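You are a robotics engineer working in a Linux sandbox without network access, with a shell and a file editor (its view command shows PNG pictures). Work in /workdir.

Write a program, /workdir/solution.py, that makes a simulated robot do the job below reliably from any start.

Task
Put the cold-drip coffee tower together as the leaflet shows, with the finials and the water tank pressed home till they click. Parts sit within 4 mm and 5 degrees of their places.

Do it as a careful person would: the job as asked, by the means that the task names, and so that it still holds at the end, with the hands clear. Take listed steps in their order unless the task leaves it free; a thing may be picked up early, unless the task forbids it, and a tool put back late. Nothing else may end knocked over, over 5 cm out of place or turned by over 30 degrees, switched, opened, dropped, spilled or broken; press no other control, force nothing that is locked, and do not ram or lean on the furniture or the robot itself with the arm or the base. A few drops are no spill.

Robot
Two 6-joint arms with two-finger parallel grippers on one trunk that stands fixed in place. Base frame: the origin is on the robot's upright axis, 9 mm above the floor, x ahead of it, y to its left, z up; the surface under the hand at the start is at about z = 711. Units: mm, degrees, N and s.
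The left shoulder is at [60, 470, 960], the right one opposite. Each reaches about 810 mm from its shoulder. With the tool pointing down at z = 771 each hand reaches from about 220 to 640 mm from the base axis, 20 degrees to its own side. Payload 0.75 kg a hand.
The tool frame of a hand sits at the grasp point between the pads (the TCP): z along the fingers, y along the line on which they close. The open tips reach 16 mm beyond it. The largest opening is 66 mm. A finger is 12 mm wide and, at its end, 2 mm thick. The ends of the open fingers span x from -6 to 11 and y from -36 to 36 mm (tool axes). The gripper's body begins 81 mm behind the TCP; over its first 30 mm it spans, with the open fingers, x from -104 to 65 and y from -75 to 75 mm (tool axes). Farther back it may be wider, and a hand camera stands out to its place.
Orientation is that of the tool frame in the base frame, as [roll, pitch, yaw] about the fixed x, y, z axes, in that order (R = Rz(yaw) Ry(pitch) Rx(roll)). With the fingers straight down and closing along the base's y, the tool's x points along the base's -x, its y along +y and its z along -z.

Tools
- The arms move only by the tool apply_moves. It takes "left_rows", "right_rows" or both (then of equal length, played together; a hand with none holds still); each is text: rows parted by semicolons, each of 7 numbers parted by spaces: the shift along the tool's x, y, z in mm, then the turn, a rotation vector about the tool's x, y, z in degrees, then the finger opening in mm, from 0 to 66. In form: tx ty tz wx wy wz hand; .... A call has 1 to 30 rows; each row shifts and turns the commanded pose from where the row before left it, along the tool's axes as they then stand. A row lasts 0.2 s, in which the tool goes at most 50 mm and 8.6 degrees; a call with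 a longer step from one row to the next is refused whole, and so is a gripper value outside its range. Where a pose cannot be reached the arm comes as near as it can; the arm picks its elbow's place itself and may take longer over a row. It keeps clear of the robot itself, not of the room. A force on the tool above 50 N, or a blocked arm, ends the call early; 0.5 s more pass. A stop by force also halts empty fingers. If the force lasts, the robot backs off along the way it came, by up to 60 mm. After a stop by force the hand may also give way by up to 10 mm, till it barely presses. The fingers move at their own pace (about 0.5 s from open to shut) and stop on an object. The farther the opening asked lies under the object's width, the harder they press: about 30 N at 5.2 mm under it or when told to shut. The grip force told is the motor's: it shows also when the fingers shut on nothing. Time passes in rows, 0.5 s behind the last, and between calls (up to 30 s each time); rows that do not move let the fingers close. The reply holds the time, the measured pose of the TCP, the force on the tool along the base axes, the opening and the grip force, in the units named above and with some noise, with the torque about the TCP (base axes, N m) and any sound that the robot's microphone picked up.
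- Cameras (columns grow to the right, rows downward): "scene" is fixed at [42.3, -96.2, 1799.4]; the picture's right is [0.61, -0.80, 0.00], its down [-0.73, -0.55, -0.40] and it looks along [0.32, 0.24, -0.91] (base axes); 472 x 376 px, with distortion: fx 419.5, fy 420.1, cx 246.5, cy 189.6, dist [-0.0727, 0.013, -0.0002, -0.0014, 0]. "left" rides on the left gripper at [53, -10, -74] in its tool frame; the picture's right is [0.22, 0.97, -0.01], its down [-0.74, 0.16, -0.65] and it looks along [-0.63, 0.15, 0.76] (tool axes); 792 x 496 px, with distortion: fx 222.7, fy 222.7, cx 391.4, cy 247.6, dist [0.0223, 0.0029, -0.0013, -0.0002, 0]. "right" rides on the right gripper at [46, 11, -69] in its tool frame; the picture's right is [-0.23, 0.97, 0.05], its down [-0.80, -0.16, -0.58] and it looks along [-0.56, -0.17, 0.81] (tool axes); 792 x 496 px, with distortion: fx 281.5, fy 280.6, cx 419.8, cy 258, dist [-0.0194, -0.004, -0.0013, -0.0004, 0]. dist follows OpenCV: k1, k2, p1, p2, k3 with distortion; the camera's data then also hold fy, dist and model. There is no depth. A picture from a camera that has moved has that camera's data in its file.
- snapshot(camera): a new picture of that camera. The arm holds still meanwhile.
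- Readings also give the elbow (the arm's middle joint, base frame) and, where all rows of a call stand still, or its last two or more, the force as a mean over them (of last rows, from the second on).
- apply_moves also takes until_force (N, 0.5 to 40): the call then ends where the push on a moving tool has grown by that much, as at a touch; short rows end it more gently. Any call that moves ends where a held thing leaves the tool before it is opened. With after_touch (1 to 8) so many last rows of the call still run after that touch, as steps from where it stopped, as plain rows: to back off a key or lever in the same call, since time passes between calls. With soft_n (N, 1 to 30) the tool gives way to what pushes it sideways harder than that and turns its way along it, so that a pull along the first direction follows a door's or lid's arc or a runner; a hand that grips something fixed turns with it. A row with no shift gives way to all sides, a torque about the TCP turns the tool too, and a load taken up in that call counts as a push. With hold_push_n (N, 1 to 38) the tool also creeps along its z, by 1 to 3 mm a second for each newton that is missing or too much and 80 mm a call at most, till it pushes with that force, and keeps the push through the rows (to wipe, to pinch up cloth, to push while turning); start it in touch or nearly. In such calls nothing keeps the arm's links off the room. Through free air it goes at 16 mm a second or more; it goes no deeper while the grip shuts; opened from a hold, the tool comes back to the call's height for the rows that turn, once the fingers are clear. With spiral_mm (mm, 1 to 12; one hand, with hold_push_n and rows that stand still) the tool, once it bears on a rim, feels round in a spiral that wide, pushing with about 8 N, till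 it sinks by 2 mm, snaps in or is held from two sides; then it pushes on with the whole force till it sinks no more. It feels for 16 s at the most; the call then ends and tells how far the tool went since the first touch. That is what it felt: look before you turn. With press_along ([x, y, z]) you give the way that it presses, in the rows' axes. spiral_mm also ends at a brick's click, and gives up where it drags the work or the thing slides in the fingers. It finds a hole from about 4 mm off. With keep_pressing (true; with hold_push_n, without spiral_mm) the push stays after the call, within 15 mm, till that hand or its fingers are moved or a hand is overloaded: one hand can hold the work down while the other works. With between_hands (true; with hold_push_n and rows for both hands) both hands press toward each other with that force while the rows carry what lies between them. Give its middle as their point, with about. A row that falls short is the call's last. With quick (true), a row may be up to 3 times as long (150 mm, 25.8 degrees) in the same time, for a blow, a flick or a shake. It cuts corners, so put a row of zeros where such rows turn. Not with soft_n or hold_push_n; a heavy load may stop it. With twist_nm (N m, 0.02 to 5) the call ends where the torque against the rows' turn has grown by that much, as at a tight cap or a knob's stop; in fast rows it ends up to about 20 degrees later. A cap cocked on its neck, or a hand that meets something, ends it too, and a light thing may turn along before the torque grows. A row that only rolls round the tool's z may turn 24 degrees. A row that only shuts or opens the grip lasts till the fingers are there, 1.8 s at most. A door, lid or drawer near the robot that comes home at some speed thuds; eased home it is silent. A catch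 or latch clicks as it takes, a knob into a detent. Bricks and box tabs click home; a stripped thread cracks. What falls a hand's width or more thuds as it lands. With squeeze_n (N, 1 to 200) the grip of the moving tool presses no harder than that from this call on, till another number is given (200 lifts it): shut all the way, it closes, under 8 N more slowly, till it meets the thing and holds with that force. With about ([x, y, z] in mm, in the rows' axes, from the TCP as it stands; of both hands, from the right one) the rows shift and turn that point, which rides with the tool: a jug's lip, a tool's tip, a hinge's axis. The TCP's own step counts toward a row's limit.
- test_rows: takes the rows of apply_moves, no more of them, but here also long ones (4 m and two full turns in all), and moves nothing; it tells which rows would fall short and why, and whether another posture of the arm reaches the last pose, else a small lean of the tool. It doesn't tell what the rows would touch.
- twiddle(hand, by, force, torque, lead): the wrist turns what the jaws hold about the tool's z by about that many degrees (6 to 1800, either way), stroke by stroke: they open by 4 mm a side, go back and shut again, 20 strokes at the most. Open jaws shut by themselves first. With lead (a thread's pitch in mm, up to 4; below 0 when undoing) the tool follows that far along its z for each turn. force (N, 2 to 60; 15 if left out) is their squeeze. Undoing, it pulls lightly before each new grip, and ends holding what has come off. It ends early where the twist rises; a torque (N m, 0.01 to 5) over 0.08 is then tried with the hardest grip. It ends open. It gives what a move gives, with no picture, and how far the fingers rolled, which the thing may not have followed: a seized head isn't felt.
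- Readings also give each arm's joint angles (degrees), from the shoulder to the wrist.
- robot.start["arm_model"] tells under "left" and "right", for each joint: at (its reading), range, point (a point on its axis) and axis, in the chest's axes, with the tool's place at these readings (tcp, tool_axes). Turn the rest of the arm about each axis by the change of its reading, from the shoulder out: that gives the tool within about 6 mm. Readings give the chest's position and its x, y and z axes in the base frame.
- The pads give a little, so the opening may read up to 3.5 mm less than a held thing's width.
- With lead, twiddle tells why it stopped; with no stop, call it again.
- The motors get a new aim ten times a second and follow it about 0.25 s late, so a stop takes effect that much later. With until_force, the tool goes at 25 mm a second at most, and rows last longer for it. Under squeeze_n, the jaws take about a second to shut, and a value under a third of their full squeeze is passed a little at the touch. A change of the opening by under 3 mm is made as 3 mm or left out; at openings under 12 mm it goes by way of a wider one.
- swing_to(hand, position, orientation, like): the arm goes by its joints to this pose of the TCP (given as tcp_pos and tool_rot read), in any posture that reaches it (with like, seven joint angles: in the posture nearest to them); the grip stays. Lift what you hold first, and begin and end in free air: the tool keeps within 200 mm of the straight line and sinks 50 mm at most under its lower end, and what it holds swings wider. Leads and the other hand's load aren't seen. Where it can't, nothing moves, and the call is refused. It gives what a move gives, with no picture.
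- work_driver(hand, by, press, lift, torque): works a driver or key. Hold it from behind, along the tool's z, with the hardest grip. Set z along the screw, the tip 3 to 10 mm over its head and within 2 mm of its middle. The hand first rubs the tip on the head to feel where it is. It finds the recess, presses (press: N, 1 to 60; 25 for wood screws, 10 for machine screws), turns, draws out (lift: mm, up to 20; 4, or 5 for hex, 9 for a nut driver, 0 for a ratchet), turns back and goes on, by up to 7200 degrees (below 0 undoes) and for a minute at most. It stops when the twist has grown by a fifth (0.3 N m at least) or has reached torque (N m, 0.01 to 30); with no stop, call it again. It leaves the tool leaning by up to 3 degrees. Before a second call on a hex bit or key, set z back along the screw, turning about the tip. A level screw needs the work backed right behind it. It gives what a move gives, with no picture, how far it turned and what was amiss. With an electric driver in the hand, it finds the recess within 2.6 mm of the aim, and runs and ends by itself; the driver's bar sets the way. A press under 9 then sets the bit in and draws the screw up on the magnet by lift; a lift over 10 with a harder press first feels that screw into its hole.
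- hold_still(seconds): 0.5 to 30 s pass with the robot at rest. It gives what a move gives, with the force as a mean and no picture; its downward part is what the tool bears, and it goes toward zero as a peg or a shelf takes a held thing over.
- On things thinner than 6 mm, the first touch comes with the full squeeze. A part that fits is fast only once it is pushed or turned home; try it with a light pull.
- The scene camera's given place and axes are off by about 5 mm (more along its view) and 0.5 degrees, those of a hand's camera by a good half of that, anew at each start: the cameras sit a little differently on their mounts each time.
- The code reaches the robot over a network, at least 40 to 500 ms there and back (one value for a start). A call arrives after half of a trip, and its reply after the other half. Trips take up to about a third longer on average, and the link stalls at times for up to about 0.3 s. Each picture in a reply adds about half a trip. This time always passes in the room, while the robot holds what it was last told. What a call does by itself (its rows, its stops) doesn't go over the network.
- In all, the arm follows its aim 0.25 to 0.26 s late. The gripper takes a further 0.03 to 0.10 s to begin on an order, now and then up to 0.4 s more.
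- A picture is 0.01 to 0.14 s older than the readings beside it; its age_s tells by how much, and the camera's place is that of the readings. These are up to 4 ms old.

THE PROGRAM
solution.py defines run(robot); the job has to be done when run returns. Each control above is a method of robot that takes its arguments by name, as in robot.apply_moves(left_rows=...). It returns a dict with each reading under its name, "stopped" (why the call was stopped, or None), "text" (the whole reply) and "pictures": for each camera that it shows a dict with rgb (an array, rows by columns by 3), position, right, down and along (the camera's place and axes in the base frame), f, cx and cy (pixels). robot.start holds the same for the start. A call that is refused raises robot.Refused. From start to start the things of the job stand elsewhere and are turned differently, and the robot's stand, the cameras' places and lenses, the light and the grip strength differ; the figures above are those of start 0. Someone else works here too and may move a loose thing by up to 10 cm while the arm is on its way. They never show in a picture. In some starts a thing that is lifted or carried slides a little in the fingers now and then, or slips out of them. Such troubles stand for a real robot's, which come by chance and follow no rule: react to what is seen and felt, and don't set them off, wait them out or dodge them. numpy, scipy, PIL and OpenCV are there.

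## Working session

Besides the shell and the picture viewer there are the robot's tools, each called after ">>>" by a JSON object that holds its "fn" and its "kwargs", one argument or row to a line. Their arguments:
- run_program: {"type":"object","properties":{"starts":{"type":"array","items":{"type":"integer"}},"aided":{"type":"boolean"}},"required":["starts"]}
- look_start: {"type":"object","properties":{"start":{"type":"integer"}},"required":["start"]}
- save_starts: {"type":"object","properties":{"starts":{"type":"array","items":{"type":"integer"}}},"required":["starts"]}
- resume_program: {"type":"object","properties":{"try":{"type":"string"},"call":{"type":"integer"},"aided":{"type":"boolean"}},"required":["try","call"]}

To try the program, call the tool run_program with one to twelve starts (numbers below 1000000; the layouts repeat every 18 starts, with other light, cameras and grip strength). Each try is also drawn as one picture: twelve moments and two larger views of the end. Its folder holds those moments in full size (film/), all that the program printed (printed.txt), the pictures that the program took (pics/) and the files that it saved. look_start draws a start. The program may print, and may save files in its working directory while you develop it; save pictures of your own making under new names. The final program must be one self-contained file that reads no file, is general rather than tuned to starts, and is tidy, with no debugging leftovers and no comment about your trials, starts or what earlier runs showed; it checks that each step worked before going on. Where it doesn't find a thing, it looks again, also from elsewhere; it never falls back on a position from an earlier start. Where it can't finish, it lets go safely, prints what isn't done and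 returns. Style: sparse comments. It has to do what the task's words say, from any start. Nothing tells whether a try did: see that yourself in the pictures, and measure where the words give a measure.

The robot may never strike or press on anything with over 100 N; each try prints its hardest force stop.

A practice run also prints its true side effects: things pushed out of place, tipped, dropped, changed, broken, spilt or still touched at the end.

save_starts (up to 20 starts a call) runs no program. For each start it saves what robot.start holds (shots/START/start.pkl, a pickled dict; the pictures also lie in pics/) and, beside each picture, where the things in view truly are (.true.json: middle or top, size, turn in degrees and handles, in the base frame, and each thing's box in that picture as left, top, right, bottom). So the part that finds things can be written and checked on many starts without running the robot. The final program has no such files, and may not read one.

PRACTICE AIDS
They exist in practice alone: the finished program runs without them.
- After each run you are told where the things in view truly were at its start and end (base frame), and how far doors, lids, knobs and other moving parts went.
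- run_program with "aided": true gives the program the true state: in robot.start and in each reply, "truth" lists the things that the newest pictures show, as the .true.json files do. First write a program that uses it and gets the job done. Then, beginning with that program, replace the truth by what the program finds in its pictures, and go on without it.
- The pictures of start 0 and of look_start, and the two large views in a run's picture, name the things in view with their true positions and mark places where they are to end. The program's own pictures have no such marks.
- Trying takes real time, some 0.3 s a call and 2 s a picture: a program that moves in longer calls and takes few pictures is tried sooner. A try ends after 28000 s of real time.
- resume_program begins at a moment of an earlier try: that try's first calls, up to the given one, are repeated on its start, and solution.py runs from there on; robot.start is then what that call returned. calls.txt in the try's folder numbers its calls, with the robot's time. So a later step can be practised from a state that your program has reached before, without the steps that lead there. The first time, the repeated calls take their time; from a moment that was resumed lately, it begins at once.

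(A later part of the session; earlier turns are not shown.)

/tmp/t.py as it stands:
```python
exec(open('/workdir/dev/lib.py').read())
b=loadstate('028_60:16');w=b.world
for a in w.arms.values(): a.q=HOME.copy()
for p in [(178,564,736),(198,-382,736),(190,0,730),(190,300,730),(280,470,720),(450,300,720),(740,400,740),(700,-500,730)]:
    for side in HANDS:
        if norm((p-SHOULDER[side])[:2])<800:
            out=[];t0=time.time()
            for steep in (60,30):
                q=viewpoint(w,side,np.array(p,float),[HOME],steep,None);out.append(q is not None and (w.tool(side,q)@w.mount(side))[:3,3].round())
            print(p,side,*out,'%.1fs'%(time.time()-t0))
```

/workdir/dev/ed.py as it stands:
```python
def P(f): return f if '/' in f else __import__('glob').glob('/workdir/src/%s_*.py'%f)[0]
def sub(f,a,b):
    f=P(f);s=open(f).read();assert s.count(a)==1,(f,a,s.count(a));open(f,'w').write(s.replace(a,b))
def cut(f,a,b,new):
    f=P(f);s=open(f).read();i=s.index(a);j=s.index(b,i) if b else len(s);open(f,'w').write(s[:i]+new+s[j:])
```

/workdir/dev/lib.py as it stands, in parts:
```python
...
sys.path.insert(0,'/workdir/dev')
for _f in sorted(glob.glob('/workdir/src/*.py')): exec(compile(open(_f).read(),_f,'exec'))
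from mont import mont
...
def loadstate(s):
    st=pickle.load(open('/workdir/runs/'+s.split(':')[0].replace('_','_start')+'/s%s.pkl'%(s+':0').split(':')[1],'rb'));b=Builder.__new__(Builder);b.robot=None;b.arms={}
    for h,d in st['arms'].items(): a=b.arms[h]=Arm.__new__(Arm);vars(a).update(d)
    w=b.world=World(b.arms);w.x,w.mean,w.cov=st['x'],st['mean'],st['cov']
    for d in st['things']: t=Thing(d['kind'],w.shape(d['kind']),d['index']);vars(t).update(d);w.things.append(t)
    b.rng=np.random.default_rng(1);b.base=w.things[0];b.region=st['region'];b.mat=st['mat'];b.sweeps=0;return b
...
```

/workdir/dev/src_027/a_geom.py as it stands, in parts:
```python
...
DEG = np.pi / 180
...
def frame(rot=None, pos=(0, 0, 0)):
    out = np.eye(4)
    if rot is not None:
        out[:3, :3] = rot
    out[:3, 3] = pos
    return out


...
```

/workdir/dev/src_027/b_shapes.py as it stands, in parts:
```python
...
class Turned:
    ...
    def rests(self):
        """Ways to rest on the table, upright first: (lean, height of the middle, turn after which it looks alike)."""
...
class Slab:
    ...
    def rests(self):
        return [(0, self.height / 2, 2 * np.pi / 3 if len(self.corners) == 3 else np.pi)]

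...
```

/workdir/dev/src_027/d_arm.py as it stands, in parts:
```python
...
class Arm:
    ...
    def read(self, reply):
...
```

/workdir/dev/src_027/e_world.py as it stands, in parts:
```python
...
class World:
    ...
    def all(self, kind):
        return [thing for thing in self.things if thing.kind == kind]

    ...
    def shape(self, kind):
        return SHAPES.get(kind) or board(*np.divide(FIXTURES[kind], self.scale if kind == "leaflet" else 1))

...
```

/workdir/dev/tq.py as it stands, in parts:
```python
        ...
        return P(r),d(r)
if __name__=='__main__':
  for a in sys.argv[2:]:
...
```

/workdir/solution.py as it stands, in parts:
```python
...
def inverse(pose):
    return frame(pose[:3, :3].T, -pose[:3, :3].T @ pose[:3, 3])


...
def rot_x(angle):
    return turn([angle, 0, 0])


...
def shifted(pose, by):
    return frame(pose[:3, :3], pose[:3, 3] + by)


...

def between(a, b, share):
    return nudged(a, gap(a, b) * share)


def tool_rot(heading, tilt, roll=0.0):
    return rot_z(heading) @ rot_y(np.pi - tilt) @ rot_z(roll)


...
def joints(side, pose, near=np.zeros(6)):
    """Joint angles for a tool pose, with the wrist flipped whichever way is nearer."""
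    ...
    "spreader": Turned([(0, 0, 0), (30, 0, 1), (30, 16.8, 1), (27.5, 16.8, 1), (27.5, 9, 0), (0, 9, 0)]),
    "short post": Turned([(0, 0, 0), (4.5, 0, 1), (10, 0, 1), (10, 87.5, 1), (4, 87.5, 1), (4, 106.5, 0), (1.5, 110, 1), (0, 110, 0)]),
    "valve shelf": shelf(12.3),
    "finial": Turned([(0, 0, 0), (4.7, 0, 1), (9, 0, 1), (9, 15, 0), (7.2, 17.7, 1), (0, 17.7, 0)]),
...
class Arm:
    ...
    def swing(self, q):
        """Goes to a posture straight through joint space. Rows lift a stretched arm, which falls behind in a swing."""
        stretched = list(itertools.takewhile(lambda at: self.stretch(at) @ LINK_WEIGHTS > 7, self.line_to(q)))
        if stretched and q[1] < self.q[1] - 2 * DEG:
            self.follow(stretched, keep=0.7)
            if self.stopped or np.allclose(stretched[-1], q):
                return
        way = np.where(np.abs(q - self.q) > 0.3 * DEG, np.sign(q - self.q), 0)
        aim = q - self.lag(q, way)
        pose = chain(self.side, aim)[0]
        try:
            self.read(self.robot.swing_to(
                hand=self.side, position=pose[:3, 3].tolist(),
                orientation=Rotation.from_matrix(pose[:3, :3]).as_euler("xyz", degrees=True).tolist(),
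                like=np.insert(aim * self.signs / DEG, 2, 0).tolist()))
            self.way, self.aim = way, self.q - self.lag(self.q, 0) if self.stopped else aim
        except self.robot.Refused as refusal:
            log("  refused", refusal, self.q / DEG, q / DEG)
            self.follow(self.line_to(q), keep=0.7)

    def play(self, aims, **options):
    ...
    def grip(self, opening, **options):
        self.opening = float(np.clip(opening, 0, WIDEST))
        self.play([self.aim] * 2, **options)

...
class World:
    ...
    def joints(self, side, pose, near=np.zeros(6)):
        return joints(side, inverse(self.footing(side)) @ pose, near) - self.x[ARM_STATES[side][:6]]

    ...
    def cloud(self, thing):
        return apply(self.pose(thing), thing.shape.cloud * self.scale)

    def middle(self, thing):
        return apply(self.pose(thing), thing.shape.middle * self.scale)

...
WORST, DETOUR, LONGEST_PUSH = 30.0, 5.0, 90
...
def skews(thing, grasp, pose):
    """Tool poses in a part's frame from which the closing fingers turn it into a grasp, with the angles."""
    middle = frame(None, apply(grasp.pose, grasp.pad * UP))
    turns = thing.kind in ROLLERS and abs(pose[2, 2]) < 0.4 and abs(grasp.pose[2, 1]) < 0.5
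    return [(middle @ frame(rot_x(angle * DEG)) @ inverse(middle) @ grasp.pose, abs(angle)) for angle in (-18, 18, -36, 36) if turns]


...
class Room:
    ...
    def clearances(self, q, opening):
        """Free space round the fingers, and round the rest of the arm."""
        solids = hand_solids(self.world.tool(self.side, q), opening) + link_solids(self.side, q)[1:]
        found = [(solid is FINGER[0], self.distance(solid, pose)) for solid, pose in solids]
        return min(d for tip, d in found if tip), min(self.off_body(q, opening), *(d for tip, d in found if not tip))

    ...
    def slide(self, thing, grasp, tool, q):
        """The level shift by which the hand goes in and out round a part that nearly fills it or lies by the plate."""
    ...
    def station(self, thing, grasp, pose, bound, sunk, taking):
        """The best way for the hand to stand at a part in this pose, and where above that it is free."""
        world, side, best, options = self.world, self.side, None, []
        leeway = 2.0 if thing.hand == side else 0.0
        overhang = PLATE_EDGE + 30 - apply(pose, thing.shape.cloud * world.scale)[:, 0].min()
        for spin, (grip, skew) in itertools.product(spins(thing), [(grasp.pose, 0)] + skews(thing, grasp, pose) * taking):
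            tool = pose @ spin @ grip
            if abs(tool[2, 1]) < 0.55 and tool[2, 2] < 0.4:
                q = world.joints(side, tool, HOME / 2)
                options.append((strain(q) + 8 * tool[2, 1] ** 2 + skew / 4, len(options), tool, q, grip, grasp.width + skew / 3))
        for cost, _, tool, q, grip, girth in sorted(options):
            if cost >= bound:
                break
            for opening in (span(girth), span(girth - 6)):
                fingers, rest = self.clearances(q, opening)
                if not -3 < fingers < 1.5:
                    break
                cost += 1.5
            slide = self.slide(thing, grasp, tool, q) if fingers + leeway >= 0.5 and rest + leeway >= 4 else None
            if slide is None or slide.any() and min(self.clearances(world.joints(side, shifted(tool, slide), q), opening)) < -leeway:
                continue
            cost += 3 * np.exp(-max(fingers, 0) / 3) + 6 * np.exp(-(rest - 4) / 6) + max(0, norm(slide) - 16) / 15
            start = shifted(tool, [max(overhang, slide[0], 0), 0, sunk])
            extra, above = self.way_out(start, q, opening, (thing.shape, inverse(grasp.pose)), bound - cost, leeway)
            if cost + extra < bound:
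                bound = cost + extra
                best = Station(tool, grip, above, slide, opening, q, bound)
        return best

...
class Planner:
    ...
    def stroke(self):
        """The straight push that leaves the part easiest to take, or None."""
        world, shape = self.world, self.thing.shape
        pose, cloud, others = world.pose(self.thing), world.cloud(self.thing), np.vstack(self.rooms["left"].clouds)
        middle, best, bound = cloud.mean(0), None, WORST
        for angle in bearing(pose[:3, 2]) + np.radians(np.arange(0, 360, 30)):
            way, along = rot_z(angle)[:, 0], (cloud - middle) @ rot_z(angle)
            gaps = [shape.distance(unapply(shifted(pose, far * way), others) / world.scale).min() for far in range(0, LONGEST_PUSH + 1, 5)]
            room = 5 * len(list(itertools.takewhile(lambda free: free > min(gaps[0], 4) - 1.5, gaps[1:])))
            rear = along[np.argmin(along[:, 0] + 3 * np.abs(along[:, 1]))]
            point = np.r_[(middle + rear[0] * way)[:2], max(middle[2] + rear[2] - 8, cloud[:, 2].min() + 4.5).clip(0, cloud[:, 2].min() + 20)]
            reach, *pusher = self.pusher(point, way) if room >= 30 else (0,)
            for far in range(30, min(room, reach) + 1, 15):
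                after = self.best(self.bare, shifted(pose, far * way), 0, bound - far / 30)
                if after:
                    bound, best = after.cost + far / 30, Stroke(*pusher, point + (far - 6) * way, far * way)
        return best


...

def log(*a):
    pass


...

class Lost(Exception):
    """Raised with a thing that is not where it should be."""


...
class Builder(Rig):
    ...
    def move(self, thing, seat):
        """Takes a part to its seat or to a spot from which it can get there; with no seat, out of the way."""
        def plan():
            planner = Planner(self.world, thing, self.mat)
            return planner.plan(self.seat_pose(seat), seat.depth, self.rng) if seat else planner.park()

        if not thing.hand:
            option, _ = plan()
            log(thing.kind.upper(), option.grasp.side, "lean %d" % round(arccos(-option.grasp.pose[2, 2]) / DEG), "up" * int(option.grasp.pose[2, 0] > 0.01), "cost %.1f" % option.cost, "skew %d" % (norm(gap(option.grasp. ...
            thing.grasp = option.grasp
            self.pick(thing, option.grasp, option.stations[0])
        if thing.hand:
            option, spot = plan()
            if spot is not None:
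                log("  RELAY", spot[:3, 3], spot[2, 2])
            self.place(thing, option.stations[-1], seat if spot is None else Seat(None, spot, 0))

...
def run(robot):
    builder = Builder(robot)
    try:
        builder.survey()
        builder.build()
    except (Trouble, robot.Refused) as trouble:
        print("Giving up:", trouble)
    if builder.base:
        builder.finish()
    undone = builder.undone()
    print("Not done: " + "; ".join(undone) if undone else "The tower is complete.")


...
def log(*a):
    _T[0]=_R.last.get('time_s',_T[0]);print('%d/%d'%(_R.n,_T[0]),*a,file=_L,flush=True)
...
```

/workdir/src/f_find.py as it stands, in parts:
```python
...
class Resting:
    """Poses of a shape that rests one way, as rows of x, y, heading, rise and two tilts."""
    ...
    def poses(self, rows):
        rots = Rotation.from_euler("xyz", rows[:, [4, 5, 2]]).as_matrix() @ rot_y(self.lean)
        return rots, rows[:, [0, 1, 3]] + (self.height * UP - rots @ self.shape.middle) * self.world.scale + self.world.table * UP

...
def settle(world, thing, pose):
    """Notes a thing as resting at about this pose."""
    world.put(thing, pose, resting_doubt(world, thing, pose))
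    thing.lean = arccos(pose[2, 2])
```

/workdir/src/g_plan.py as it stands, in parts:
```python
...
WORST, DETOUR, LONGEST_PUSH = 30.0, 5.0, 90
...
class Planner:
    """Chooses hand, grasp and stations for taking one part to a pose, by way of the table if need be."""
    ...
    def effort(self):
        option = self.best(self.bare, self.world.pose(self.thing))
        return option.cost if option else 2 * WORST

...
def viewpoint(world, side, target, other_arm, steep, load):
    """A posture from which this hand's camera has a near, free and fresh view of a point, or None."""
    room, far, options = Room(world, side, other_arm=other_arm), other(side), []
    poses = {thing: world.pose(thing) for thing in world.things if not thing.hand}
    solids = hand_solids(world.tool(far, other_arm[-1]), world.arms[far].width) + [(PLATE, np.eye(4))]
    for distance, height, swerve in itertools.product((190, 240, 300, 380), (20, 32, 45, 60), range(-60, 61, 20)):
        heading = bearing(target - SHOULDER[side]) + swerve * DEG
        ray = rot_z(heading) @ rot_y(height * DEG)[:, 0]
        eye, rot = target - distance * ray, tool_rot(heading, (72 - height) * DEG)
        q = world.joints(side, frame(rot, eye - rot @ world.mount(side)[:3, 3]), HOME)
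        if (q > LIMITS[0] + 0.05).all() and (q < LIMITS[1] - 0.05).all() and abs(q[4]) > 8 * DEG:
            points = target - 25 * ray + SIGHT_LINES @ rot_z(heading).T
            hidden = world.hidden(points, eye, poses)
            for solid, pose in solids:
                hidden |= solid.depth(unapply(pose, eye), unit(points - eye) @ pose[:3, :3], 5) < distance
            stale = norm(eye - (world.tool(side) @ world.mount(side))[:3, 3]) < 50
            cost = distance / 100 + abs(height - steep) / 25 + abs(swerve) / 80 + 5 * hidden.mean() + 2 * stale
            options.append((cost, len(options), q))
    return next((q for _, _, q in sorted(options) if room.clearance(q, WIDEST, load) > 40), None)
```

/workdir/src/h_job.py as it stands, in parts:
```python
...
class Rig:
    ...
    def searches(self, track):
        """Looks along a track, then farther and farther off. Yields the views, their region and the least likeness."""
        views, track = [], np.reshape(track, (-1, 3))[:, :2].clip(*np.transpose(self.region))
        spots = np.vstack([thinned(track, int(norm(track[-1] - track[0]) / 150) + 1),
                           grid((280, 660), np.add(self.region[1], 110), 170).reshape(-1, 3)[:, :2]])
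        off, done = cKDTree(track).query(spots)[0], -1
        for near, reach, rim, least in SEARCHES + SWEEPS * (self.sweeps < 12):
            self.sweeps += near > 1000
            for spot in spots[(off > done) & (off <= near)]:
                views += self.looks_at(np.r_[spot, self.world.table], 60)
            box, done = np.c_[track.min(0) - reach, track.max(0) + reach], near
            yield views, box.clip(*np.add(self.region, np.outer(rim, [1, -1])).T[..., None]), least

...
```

```bash
cd /workdir; export OMP_NUM_THREADS=1 OPENBLAS_NUM_THREADS=1; sed -i 's/(20, 32, 45, 60), range(-60, 61, 20))/(20, 32, 45, 60), range(-160, 161, 20))/' src/g_plan.py; sed -i 's/grid((280, 660), np.add/grid((220, 760), np.add/' src/h_job.py; python3 /tmp/t.py; cat > /tmp/t2.py <<'EOF'
exec(open('/workdir/dev/lib.py').read())
b=loadstate('028_60:16');w=b.world
for kind in sys.argv[1:]:
  t=w.all(kind)[0];t.failed=[];t.built=False
  rest=[r for r in t.shape.rests() if 1<r[0]<2][0];W=Resting(w,t.shape,rest);print(kind)
  for x in (180,200,220,250,660,700,740,770):
    out=[]
    for y in (-480,-380,-150,400,564):
        s=''
        for h in (0,45,90,135,180,225):
            settle(w,t,frame(*[a[0] for a in W.poses(np.array([[x,y,h*DEG,0,0,0]]))]));e=Planner(w,t,b.mat).effort();s+='.' if e>WORST else '%d'%(e/3.1)
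        out.append(s)
    print(x,*out,flush=True)
EOF
(timeout 500 python3 /tmp/t2.py valve > /tmp/a.txt &  timeout 500 python3 /tmp/t2.py tank > /tmp/b.txt; wait); paste /tmp/a.txt /tmp/b.txt
```

```text
(178, 564, 736) left [336. 502. 906.] [331. 429. 863.] 0.3s
(198, -382, 736) right [ 317. -444.  870.] [ 307. -501.  837.] 0.3s
(190, 0, 730) left [202. 150. 990.] [307. 256. 833.] 0.3s
(190, 0, 730) right [ 202. -150.  990.] [ 315. -127.  795.] 0.3s
(190, 300, 730) left [297. 355. 938.] [333. 374. 831.] 0.3s
(190, 300, 730) right [155.  91. 942.] [155.  91. 942.] 0.1s
(280, 470, 720) left [264. 564. 885.] [308. 629. 821.] 0.3s
(450, 300, 720) left [381. 365. 885.] [302. 440. 847.] 0.4s
(740, 400, 740) left [610. 367. 874.] [595. 470. 841.] 0.2s
(700, -500, 730) right [ 605. -496.  895.] [ 551. -438.  831.] 0.2s
valve	tank
180 1..... 1..... 0..... 3..... 1.....	180 0..... 0..... 1..... 2..... 12....
200 02..5. 01..5. 02..4. 12..6. 01..5.	200 01..4. 01..4. 01..3. 01..4. 01..3.
220 004435 004434 014434 104444 004434	220 005333 004333 003323 003333 003333
250 002333 001333 011333 112333 001333	250 001222 000122 000122 001222 000122
660 332121 333111 .6..32 332223 333111	660 111010 111000 654.11 110010 211000
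700 344121 345221 ...... 444122 444121	700 222010 232010 ....43 322011 332010
740 46.222 57.422 ...... 685224 67.433	740 443111 44.211 ...... 654234 555322
770 ...525 ....46 ...... ...64. ....46	770 67.323 78.322 ...... 7..335 8..433
```

```bash
cd /workdir; sed -n '/^91\//,/^230\//p' runs/028_start58/log.txt | grep -v "near\|searched" | cut -c1-100 | sed 's/  */ /g; s/\/[0-9]*//' | head -120
```

```text
91 inch [-3.4 1.6 -0.7] step 2.7 owed 1.1 [ 2.7 2.4 -2.4] 
92 inch [-1.7 0. 0.1] step 2.2 owed 1.0 [ 3.3 1.7 -2.5] 
93 inch [ 1.2 -0.3 -0.1] step 1.9 owed -0.3 [ 2.8 1.9 -3.6] 
94 grip 59.6 of 60.6 [ 1. 0.1 -0.7 -0.3 -0.2 0.3]
95 glide [-0.3 -0.2 -0.6 -0.1 0.2 -0.2] [ 1.3 1.3 -3.2] 
96 obs coaster 1.01 tower 1.00 
96 in hand [ 1.2 0.3 -1.2 -0.4 -0.1 0.3]
102 obs coaster 0.79 tower 1.05 
102 in hand [ 1.2 0.1 -1. -0.4 -0.1 0.3]
103 glide [ 0.5 -0.1 2.6 0.4 -0.2 -0. ] [-1.4 -2.1 0.4] 
105 obs coaster 0.76 tower 0.94 
105 in hand [ 1.2 0.1 -1.3 -0.4 0.1 0.3]
106 inch [ 0.6 0.4 -10.9] step 2.5 owed -0.6 [0.8 0.9 1.1] 
107 inch [ 0.2 -0.8 -7.3] step 2.5 owed -1.1 [-3.9 -5. 1.6] 
108 inch [ 0.6 -0.2 -4.2] step 2.5 owed -0.7 [0.4 0.9 1. ] 
109 inch [-1.5 0.1 -3.4] step 2.2 owed 1.4 [-2.3 -4.4 0.6] 
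110 inch [-0.7 0.3 -2.2] step 2.2 owed 2.0 [1.8 1.9 3. ] 
111 inch [-0.8 0.2 -2.1] step 2.2 owed 3.5 [0.9 0.8 4.3] 
112 at 0 [ 0.8 -0.8 2.3 -0.2 -0.5 0.1]
114 obs coaster 0.76 tower 0.92 
114 in hand [ 1.2 0.1 -0.7 -0.3 -0.1 0.3]
114 seen at [ 1. -0.4 1.8 0. -0.6 -0. ]
115 glide [ 1.1 0.5 2.1 0.2 -0.6 -0.1] [-0.4 -0.2 -2.7] 
117 obs coaster 0.81 tower 0.96 
117 in hand [ 1.2 0.1 -1. -0.3 -0.1 0.3]
118 inch [ 1.6 1.6 -7.7] step 2.5 owed -2.0 [1.6 1.7 1.8] 
119 inch [-0.7 -0.8 -6. ] step 2.5 owed 0.8 [-0.8 0.4 1.3] 
120 inch [-0.5 -0.5 -3.7] step 2.5 owed 0.8 [0.5 0.3 0.4] 
121 inch [-0.3 0.1 -1.6] step 2.2 owed 0.7 [-0.1 -1.2 2.2] 
122 inch [-0.7 -0.3 -1.5] step 1.9 owed 2.3 [-0.2 -1.1 5. ] 
123 at 1 [ 1.2 0.5 3.1 0.3 -0.4 -0.3]
125 obs coaster 1.01 tower 0.98 
125 in hand [ 1.2 0. -0.7 -0.3 -0.1 0.2]
125 seen at [ 1.1 0.8 2.8 0.3 -0.5 0. ]
126 glide [ 0.1 -0.7 -5.7 -0.5 -0.1 -0.2] [-0.1 0.2 -2. ] 
128 obs coaster 0.85 tower 0.98 
128 in hand [ 1.4 -0. -1.2 -0.2 0.2 0.2]
129 inch [-0. -2.2 -8.1] step 2.5 owed 5.3 [-2.5 -4.7 2.2] 
130 at 2 [ 0.1 0.9 8.2 -0.4 -0.1 0.3]
131 glide [ 1.1 1.1 -0.9 0.2 -0.1 0.1] [ 4.5 5.3 -2.9] 
133 obs coaster 0.78 tower 0.98 
133 in hand [ 1.3 0. -1.5 -0.2 0.3 0.2]
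134 inch [-0.9 0.5 -8.2] step 2.5 owed 0.3 [ 4.7 5.4 -2.7] 
135 inch [ 0.6 1.1 -2.7] step 2.5 owed -2.8 [-2.3 -5.2 4.3] 
136 inch [ 0.4 -0.2 -2.7] step 2.2 owed 2.2 [-3.6 -5.3 2.8] 
137 inch [-0.8 -1. -2.8] step 2.2 owed 3.9 [-2.1 -5. 2.6] 
138 inch [-1.3 -1.2 -2.4] step 2.2 owed 4.5 [-0.2 -0.2 2.1] 
139 at 3 [ 1.1 1.3 2.5 0.4 -0.5 -0. ]
141 obs coaster 0.87 tower 0.95 
141 in hand [ 1.3 -0.1 -1. -0.1 0.2 0.1]
141 seen at [ 1.2 1.7 2.2 0.4 -0.6 0. ]
143 glide [-1.2 0.9 1. -0.2 -0.1 -0.2] [ 3.8 5.4 -3. ] 
144 glide [ 0.1 -0.1 -0.1 0. -0. 0. ] [ 4.1 4.8 -2.7] 
147 obs coaster 1.12 tower 0.59 
147 end [ 0.5 0.3 -0.1 -0.6 0.3 0. ]
147 saved 1
147 BEAKER left lean 20 up cost 1.8 skew 0
153 obs beaker 0.74 tower 1.00 
154 glide [-1.2 0. 0.4 0.1 0. -0.2] [1.1 0.2 3.2] 
155 obs beaker 0.75 tower 1.00 
156 glide [-0.2 0.1 0. 0.1 0. 0.1] [ 1.3 -0.8 2.4] 
157 inch [-0.7 -0.1 -4.1] step 5.0 owed -0.9 [ 1. -0.1 1.9] 
158 inch [ 0.1 -0. -2.8] step 2.2 owed 0.9 [ 1.1 -0.6 0.9] 
159 inch [-0.1 -0.1 -1.6] step 2.2 owed 1.6 [1.9 0.4 2.2] 
160 inch [ 0.5 -0. 1.4] step 1.9 owed 0.1 [ 0.9 -0.3 1.7] 
161 grip 56.0 of 56.6 [ 0. -0.1 -1.5 -0.1 -0. 0.4]
162 glide [ 0.9 -0.1 -0.5 -0.1 -0.4 -0.5] [ 0.6 -0.4 -4.7] 
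163 obs beaker 0.84 tower 1.00 
163 in hand [ 0.2 0.1 -1.1 -0. 0.1 0.4]
169 obs beaker 0.84 tower 1.02 
169 in hand [ 0.3 0.3 -1.2 -0.1 0.4 0.3]
170 glide [-1.1 0.8 -0.4 0.1 0.2 0.1] [-1.2 0.2 0.9] 
172 obs beaker 0.86 tower 0.94 
172 in hand [ 0. 0.2 -1.2 -0. 0.1 0.4]
173 inch [ 0.1 1.8 -5. ] step 2.5 owed -0.1 [-3.2 3.9 0.1] 
174 inch [ 1.6 -0.8 -1. ] step 2.5 owed -1.5 [ 0.2 -0.2 1.4] 
175 inch [-0.7 -1. -0.6] step 1.3 owed 0.9 [-3.4 3.7 0.2] 
175 at 0 [0.7 0.9 0.5 0.2 0.7 0. ]
177 obs beaker 0.81 tower 0.93 
177 in hand [ 0.1 0.2 -1.2 0. 0.1 0.4]
177 seen at [0.9 1. 0.7 0.2 0.7 0. ]
179 glide [ 0.5 1.3 0.1 -0.3 -0.1 -0.1] [ 0.5 -0.7 -2.4] 
182 obs beaker 0.86 tower 1.00 
182 end [ 1.5 3.2 0.5 0.7 0. -0. ]
182 BEAKER left lean 10 cost 0.4 skew 0
187 obs beaker 1.00 tower 1.00 
188 glide [ 0.7 0.7 1.6 -0.3 0.1 0.3] [ 2.6 -3.1 -1.5] 
189 obs beaker 1.03 tower 1.00 
190 glide [ 0.7 0.3 -0. -0.1 -0. -0.1] [ 1.8 -0.7 1.2] 
191 inch [ 0.4 -0.2 -5.2] step 5.0 owed 0.2 [ 1.3 -0.4 2.1] 
192 inch [ 0.4 0.1 -1.6] step 2.6 owed -0.9 [ 0.4 -0.3 1.5] 
193 inch [ 0.3 0.1 -0.6] step 1.9 owed 0.9 [-0.6 -0.3 1.3] 
194 grip 54.8 of 56.6 [-0. 0.4 0.6 -0.1 0. -0.1]
195 glide [-0.1 0.2 -2. 0.2 0.1 -0. ] [-0.2 0.1 -3.6] 
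196 obs beaker 0.98 tower 1.00 
196 in hand [ 0.3 -0.8 0.9 0.8 0.5 -0.3]
200 obs beaker 0.86 tower 0.97 
200 in hand [ 0.6 -0.9 0.4 0.7 1. -0.3]
201 glide [-0.9 -0.3 1.7 0.1 0.1 0. ] [ 1.1 -1.2 0.3] 
203 obs beaker 0.86 tower 0.91 
203 in hand [ 0.5 -0.9 0.5 0.9 0.7 -0.3]
204 inch [ 0.9 0.2 -6. ] step 2.5 owed -1.1 [ 1. -0.7 0. ] 
205 inch [ 0.8 -0.3 -2.4] step 2.5 owed -1.1 [-1.3 0.7 -0.7] 
206 inch [-1.1 0.6 -1. ] step 2.2 owed 0.8 [-4. 4. 0.5] 
207 inch [-1.7 1.4 -0.3] step 1.3 owed 1.2 [ 3.6 -3.6 -1.2] 
207 at 0 [ 1.7 -1.4 0.3 -0.5 -0.3 -0.1]
209 obs beaker 0.85 tower 0.92 
209 in hand [ 0.5 -0.9 0.6 0.9 0.6 -0.2]
209 seen at [ 1.8 -1.3 0.3 -0.5 -0.3 -0. ]
210 glide [ 0.3 0.9 -0.6 0. 0.1 -0. ] [-0.1 0.6 -2.9] 
212 obs beaker 0.88 tower 0.94 
212 in hand [ 0.3 -0.7 0.7 0.6 0.3 -0.2]
213 inch [-0.9 0.1 -5.5] step 2.5 owed 0.7 [-3. 3.7 -1.2] 
214 inch [ 0.7 -0.9 -2.2] step 2.5 owed -0.3 [ 1. -0.2 0.7] 
215 inch [ 0.2 0.5 -0.4] step 2.2 owed 0.4 [-1.3 1. -0.8] 
215 at 1 [-0.2 -0.5 0.4 0. -0.2 0.1]
217 obs beaker 0.87 tower 0.93 
217 in hand [ 0.3 -0.6 0.8 0.5 0.3 -0.2]
217 seen at [-0.2 -0.4 0.3 0.1 -0.3 0. ]
219 glide [-0.4 0.7 -0.9 -0. -0.1 0.2] [ 0.3 1.1 -2.5] 
```

```bash
cd /workdir; cat > /tmp/e.py <<'EOF'
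exec(open('/workdir/dev/ed.py').read())
sub('h','''            if spot is not None:
                log("  RELAY", spot[:3, 3], spot[2, 2])
''','''            log("  to", "seat" if spot is None else ("RELAY", spot[:3, 3], spot[2, 2]))
''')
sub('d','''        except self.robot.Refused as refusal:
            log("  refused", refusal, self.q / DEG, q / DEG)
''','''        except self.robot.Refused:
            log("  refused", self.q / DEG, q / DEG)
''')
EOF
python3 /tmp/e.py; cat > dev/build.py <<'EOF'
import glob,sys,re,ast,collections
def text(extra=()):
    s=''.join(open(f).read() for f in sorted(glob.glob('/workdir/src/*.py'))+list(extra))
    if not extra:
        s=s[:s.index('def log(')]+s[s.index('class Lost('):]
        s=re.sub(r'(?m)^ +log\(.*\n','',s)
    return s
def lint(s):
    tree=ast.parse(s);used=collections.Counter()
    for n in ast.walk(tree):
        if isinstance(n,ast.Name) and isinstance(n.ctx,ast.Load): used[n.id]+=1
        if isinstance(n,ast.Attribute) and isinstance(n.ctx,ast.Load): used[n.attr]+=1
    made=set(dir(__builtins__))
    for n in ast.walk(tree):
        names=[n.name] if isinstance(n,(ast.FunctionDef,ast.ClassDef)) else [n.id] if isinstance(n,ast.Name) and isinstance(n.ctx,ast.Store) else [n.attr] if isinstance(n,ast.Attribute) and isinstance(n.ctx,ast.Store) else [n.asname or n.name] if isinstance(n,ast.alias) else [n.arg] if isinstance(n,ast.arg) else [n.name] if isinstance(n,ast.ExceptHandler) and n.name else []
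        made.update(names)
        for k in names:
            if not used[k] and k[0]!='_' and k!='run': print('unused',k,n.lineno)
        if isinstance(n,ast.FunctionDef):
            ld={m.id for m in ast.walk(n) if isinstance(m,ast.Name) and isinstance(m.ctx,ast.Load)}
            for m in ast.walk(n):
                k=m.id if isinstance(m,ast.Name) else m.arg if isinstance(m,ast.arg) else None
                if k and k not in ld and k not in('_','self'): print('unused local',n.name,k)
    for n in ast.walk(tree):
        if isinstance(n,ast.Name) and n.id not in made: print('undefined',n.id,n.lineno)
    print(len(s.splitlines()),'lines; long:',[(i+1,len(l)) for i,l in enumerate(s.splitlines()) if len(l)>132])
if __name__=='__main__':
    s=text(sys.argv[1:]);open('/workdir/solution.py','w').write(s)
    if not sys.argv[1:]: lint(s)
EOF
python3 dev/build.py; grep -n "options" solution.py | head -8; cat src/c_view.py
```

```text
unused between 99
unused local edges eye
unused local sketch places
unused local sketch eye
unused local depth lean
unused local support row
unused local support row
unused row 873
unused row 874
2307 lines; long: [(349, 135), (1295, 133), (1412, 133), (1585, 139), (1588, 142)]
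595:    def play(self, aims, **options):
604:            self.read(self.robot.apply_moves(**{self.side + "_rows": ";".join(rows)}, **options))
635:    def grip(self, opening, **options):
637:        self.play([self.aim] * 2, **options)
1395:        world, side, best, options = self.world, self.side, None, []
1402:                options.append((strain(q) + 8 * tool[2, 1] ** 2 + skew / 4, len(options), tool, q, grip, grasp.width + skew / 3))
1403:        for cost, _, tool, q, grip, girth in sorted(options):
1476:    def best(self, options, pose, sunk=0.0, bound=WORST):


# ---------------------------------------------------------------- pictures

TONES = np.array([[0.58, 0.58, 0.58], [1.0, -1.0, 0], [0.58, 0.58, -1.16]], np.float32)


def camera_pose(picture):
    u, _, v = np.linalg.svd(np.array([picture["right"], picture["down"], picture["along"]]).T)
    return frame(u @ v, picture["position"])


def sample(image, uv, method=cv2.INTER_LINEAR):
    flat = uv.reshape(-1, 2).astype(np.float32)
    flat = np.vstack([flat, np.zeros((-len(flat) % 1024 or 1024, 2), np.float32)]).reshape(-1, 1024, 2)
    out = cv2.remap(image, flat, None, method, borderMode=cv2.BORDER_REPLICATE).reshape(-1, *image.shape[2:])
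    return out[:uv.size // 2].reshape(uv.shape[:-1] + image.shape[2:])


class View:
    """One picture from a hand camera, its lens and its edges."""

    def __init__(self, side, picture, postures):
        self.side, self.postures = side, postures
        self.pose = camera_pose(picture)
        self.slack = np.zeros(6)
        self.rgb = np.ascontiguousarray(picture["rgb"], np.uint8)
        self.size = np.array(self.rgb.shape[1::-1])
        self.focal = np.array([picture["f"], picture.get("fy", picture["f"])])
        self.centre = np.array([picture["cx"], picture["cy"]])
        self.dist = np.array(picture.get("dist", np.zeros(5)), float)
        self.lens = np.r_[self.focal, self.centre, self.dist, 1.3 * norm(self.size / 2 / self.focal) ** 2].tolist()
        self.robot_depth = None
        self.claimed = np.zeros(self.rgb.shape[:2], np.uint8)
        self.noise, thin = self.thin_edges()
        self.fields = {0: thin}

    @property
    def eye(self):
        return self.pose[:3, 3]

    def project(self, points):
        back = inverse(self.pose).astype(points.dtype)
        x, y, z = back[:3, :3] @ points.reshape(-1, 3).T + back[:3, 3:]
        z = np.maximum(z, 1e-3)
        x, y = (x / z).clip(-2.6, 2.6), (y / z).clip(-1.8, 1.8)
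        fx, fy, cx, cy, k1, k2, p1, p2, k3, rim = self.lens
        r2 = x * x + y * y
        limited = np.minimum(r2, rim)
        k = 1 + limited * (k1 + limited * (k2 + limited * k3)) + 2 * (p1 * y + p2 * x)
        return np.stack([(x * k + p2 * r2) * fx + cx, (y * k + p1 * r2) * fy + cy], -1).reshape(*points.shape[:-1], 2)

    def rays(self, step):
        grid = np.dstack(np.meshgrid(*(np.arange(0.0, n + step, step) for n in self.size)))
        flat = cv2.undistortPoints(((grid - self.centre) / self.focal).reshape(-1, 1, 2), np.eye(3), self.dist)
        return unit(np.dstack([flat.reshape(grid.shape), np.ones(grid.shape[:2])])) @ self.pose[:3, :3].T

    def shows(self, points, uv):
        return norm(points - self.eye.astype(points.dtype)) < sample(self.robot_depth, uv / 4, cv2.INTER_NEAREST)

    def unclaimed(self, uv):
        return sample(self.claimed, uv, cv2.INTER_NEAREST) == 0

    def busy(self):
        """At a quarter of the picture's size, where there are clear edges that nothing has claimed."""
        strong = cv2.inRange(self.fields[0], (78, 78), (178, 178)) == self.claimed
        return cv2.dilate(strong.astype(np.uint8), np.ones((5, 5), np.uint8))[::4, ::4].astype(np.float32)

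    def normals(self, points, tangents, uv):
        along = unit(self.project(points + 0.2 * tangents) - uv)
        return np.stack([along[..., 1], -along[..., 0]], -1)

    def thin_edges(self):
        """The picture's grain, and its edges as (cos, sin) of twice their normal's angle."""
        image = cv2.GaussianBlur(cv2.transform(16 * np.sqrt(self.rgb + np.float32(12)), TONES), (0, 0), 0.7)
        gx, gy = (cv2.Scharr(image, -1, *d, scale=1 / 32) for d in ((1, 0), (0, 1)))
        xx, yy, xy = (cv2.transform(a * b, np.ones((1, 3))) for a, b in ((gx, gx), (gy, gy), (gx, gy)))
        lit = image[..., 0] >= np.median(image[::4, ::4, 0])
        noise = max(0.6, np.sqrt(np.percentile((xx + yy)[lit][::7], 35)))
        field = cv2.GaussianBlur(np.dstack([xx - yy, 2 * xy]), (0, 0), 0.6) / np.float32(noise ** 2)
        power, angle = cv2.cartToPolar(field[..., 0], field[..., 1])
        grid = np.dstack(np.meshgrid(*(np.arange(n, dtype=np.float32) for n in self.size)))
        step = np.dstack([np.cos(angle / 2), np.sin(angle / 2)])
        ridge = (power >= sample(power, grid + step)) & (power >= sample(power, grid - step))
        return noise, (128.5 + 127 * field * (ridge / (power + 12))[..., None]).astype(np.uint8)

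    def support(self, uv, normals, blur):
        """From -1 to 1: how well edges within about blur pixels agree with these normals."""
        if blur not in self.fields:
            field = cv2.GaussianBlur(self.fields[0] - np.float32(128), (0, 0), blur) * (2.5 * blur)
            size = cv2.magnitude(field[..., 0], field[..., 1]) / 127
            self.fields[blur] = (128.5 + field / np.maximum(1, size)[..., None]).astype(np.uint8)
        field = (sample(self.fields[blur], uv) - np.float32(128)) / 127
        nx, ny = normals[..., 0], normals[..., 1]
        return field[..., 0] * (nx * nx - ny * ny) + field[..., 1] * 2 * nx * ny

    def crossings(self, uv, normals, reach, keep=4):
        """Offsets and strengths of the edges that cross each normal."""
        offsets = np.arange(-reach - 1.25, reach + 1.3, 0.5)
        tangents = normals[:, ::-1] * [1, -1]
        at = (uv[:, None, None] + offsets[:, None, None] * normals[:, None, None]
              + np.array([-1.8, -0.6, 0.6, 1.8])[:, None] * tangents[:, None, None])
        strip = sample(cv2.GaussianBlur(self.rgb.astype(np.float32), (0, 0), 0.6), at) @ TONES.T
        profile = strip.mean(2)
        across = norm(profile[:, 3:] - profile[:, :-3]) / 1.5
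        along = norm(strip[:, 2:-3, 3] - strip[:, 2:-3, 0]) / 3.6
        gain = 8 / np.sqrt(profile[:, 2:-3, 0] / 1.74 + 12) / self.noise
        a, b, c = across[:, :-2], across[:, 1:-1], across[:, 2:]
        strength = b * gain
        strength *= (b > a) & (b >= c) & (strength > 1.6) & (along * gain < 0.35 * strength + 0.7)
        place = offsets[2:-3] + 0.25 + 0.25 * (a - c) / np.minimum(a - 2 * b + c, -1e-6) * (strength > 0)
        best = np.argsort(-np.minimum(strength, 6) / (2 + np.abs(place)), axis=1)[:, :keep]
        return np.take_along_axis(place, best, 1), np.take_along_axis(strength, best, 1)
```

```bash
cd /workdir; cat > /tmp/e.py <<'EOF'
exec(open('/workdir/dev/ed.py').read())
cut('a','def between(','def tool_rot','')
sub('d','def play(self, aims, **options):','def play(self, aims):')
sub('d','";".join(rows)}, **options))','";".join(rows)}))')
sub('d','def grip(self, opening, **options):','def grip(self, opening):')
sub('d','self.play([self.aim] * 2, **options)','self.play([self.aim] * 2)')
sub('b','(4, 87.5, 1), (4, 106.5, 0), (1.5, 110, 1), (0, 110, 0)]),','(4, 87.5, 1), (4, 106.5, 0),\n                          (1.5, 110, 1), (0, 110, 0)]),')
sub('g','''    return [(middle @ frame(rot_x(angle * DEG)) @ inverse(middle) @ grasp.pose, abs(angle)) for angle in (-18, 18, -36, 36) if turns]''',
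'''    return [(middle @ frame(rot_x(angle * DEG)) @ inverse(middle) @ grasp.pose, abs(angle))
            for angle in (-18, 18, -36, 36) if turns]''')
sub('g','''            if slide is None or slide.any() and min(self.clearances(world.joints(side, shifted(tool, slide), q), opening)) < -leeway:
                continue
''','''            if slide is None:
                continue
            if slide.any() and min(self.clearances(world.joints(side, shifted(tool, slide), q), opening)) < -leeway:
                continue
''')
sub('g','''world.scale).min() for far in range(0, LONGEST_PUSH + 1, 5)]''','''world.scale).min()
                    for far in range(0, LONGEST_PUSH + 1, 5)]''')
sub('g','''            point = np.r_[(middle + rear[0] * way)[:2], max(middle[2] + rear[2] - 8, cloud[:, 2].min() + 4.5).clip(0, cloud[:, 2].min() + 20)]
''','''            point = np.r_[(middle + rear[0] * way)[:2], np.clip(middle[2] + rear[2] - 8, foot + 4.5, foot + 20)]
''')
sub('g','middle, best, bound = cloud.mean(0), None, WORST','middle, foot, best, bound = cloud.mean(0), cloud[:, 2].min(), None, WORST')
sub('h','''    except (Trouble, robot.Refused) as trouble:
        print("Giving up:", trouble)''','''    except Exception as trouble:
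        print("Giving up:", repr(trouble))''')
EOF
python3 /tmp/e.py; python3 dev/build.py | tail -1; python3 -c "
import solution" ; cp solution.py dev/final_030.py; rm -rf __pycache__
```

```text
2308 lines; long: []
```

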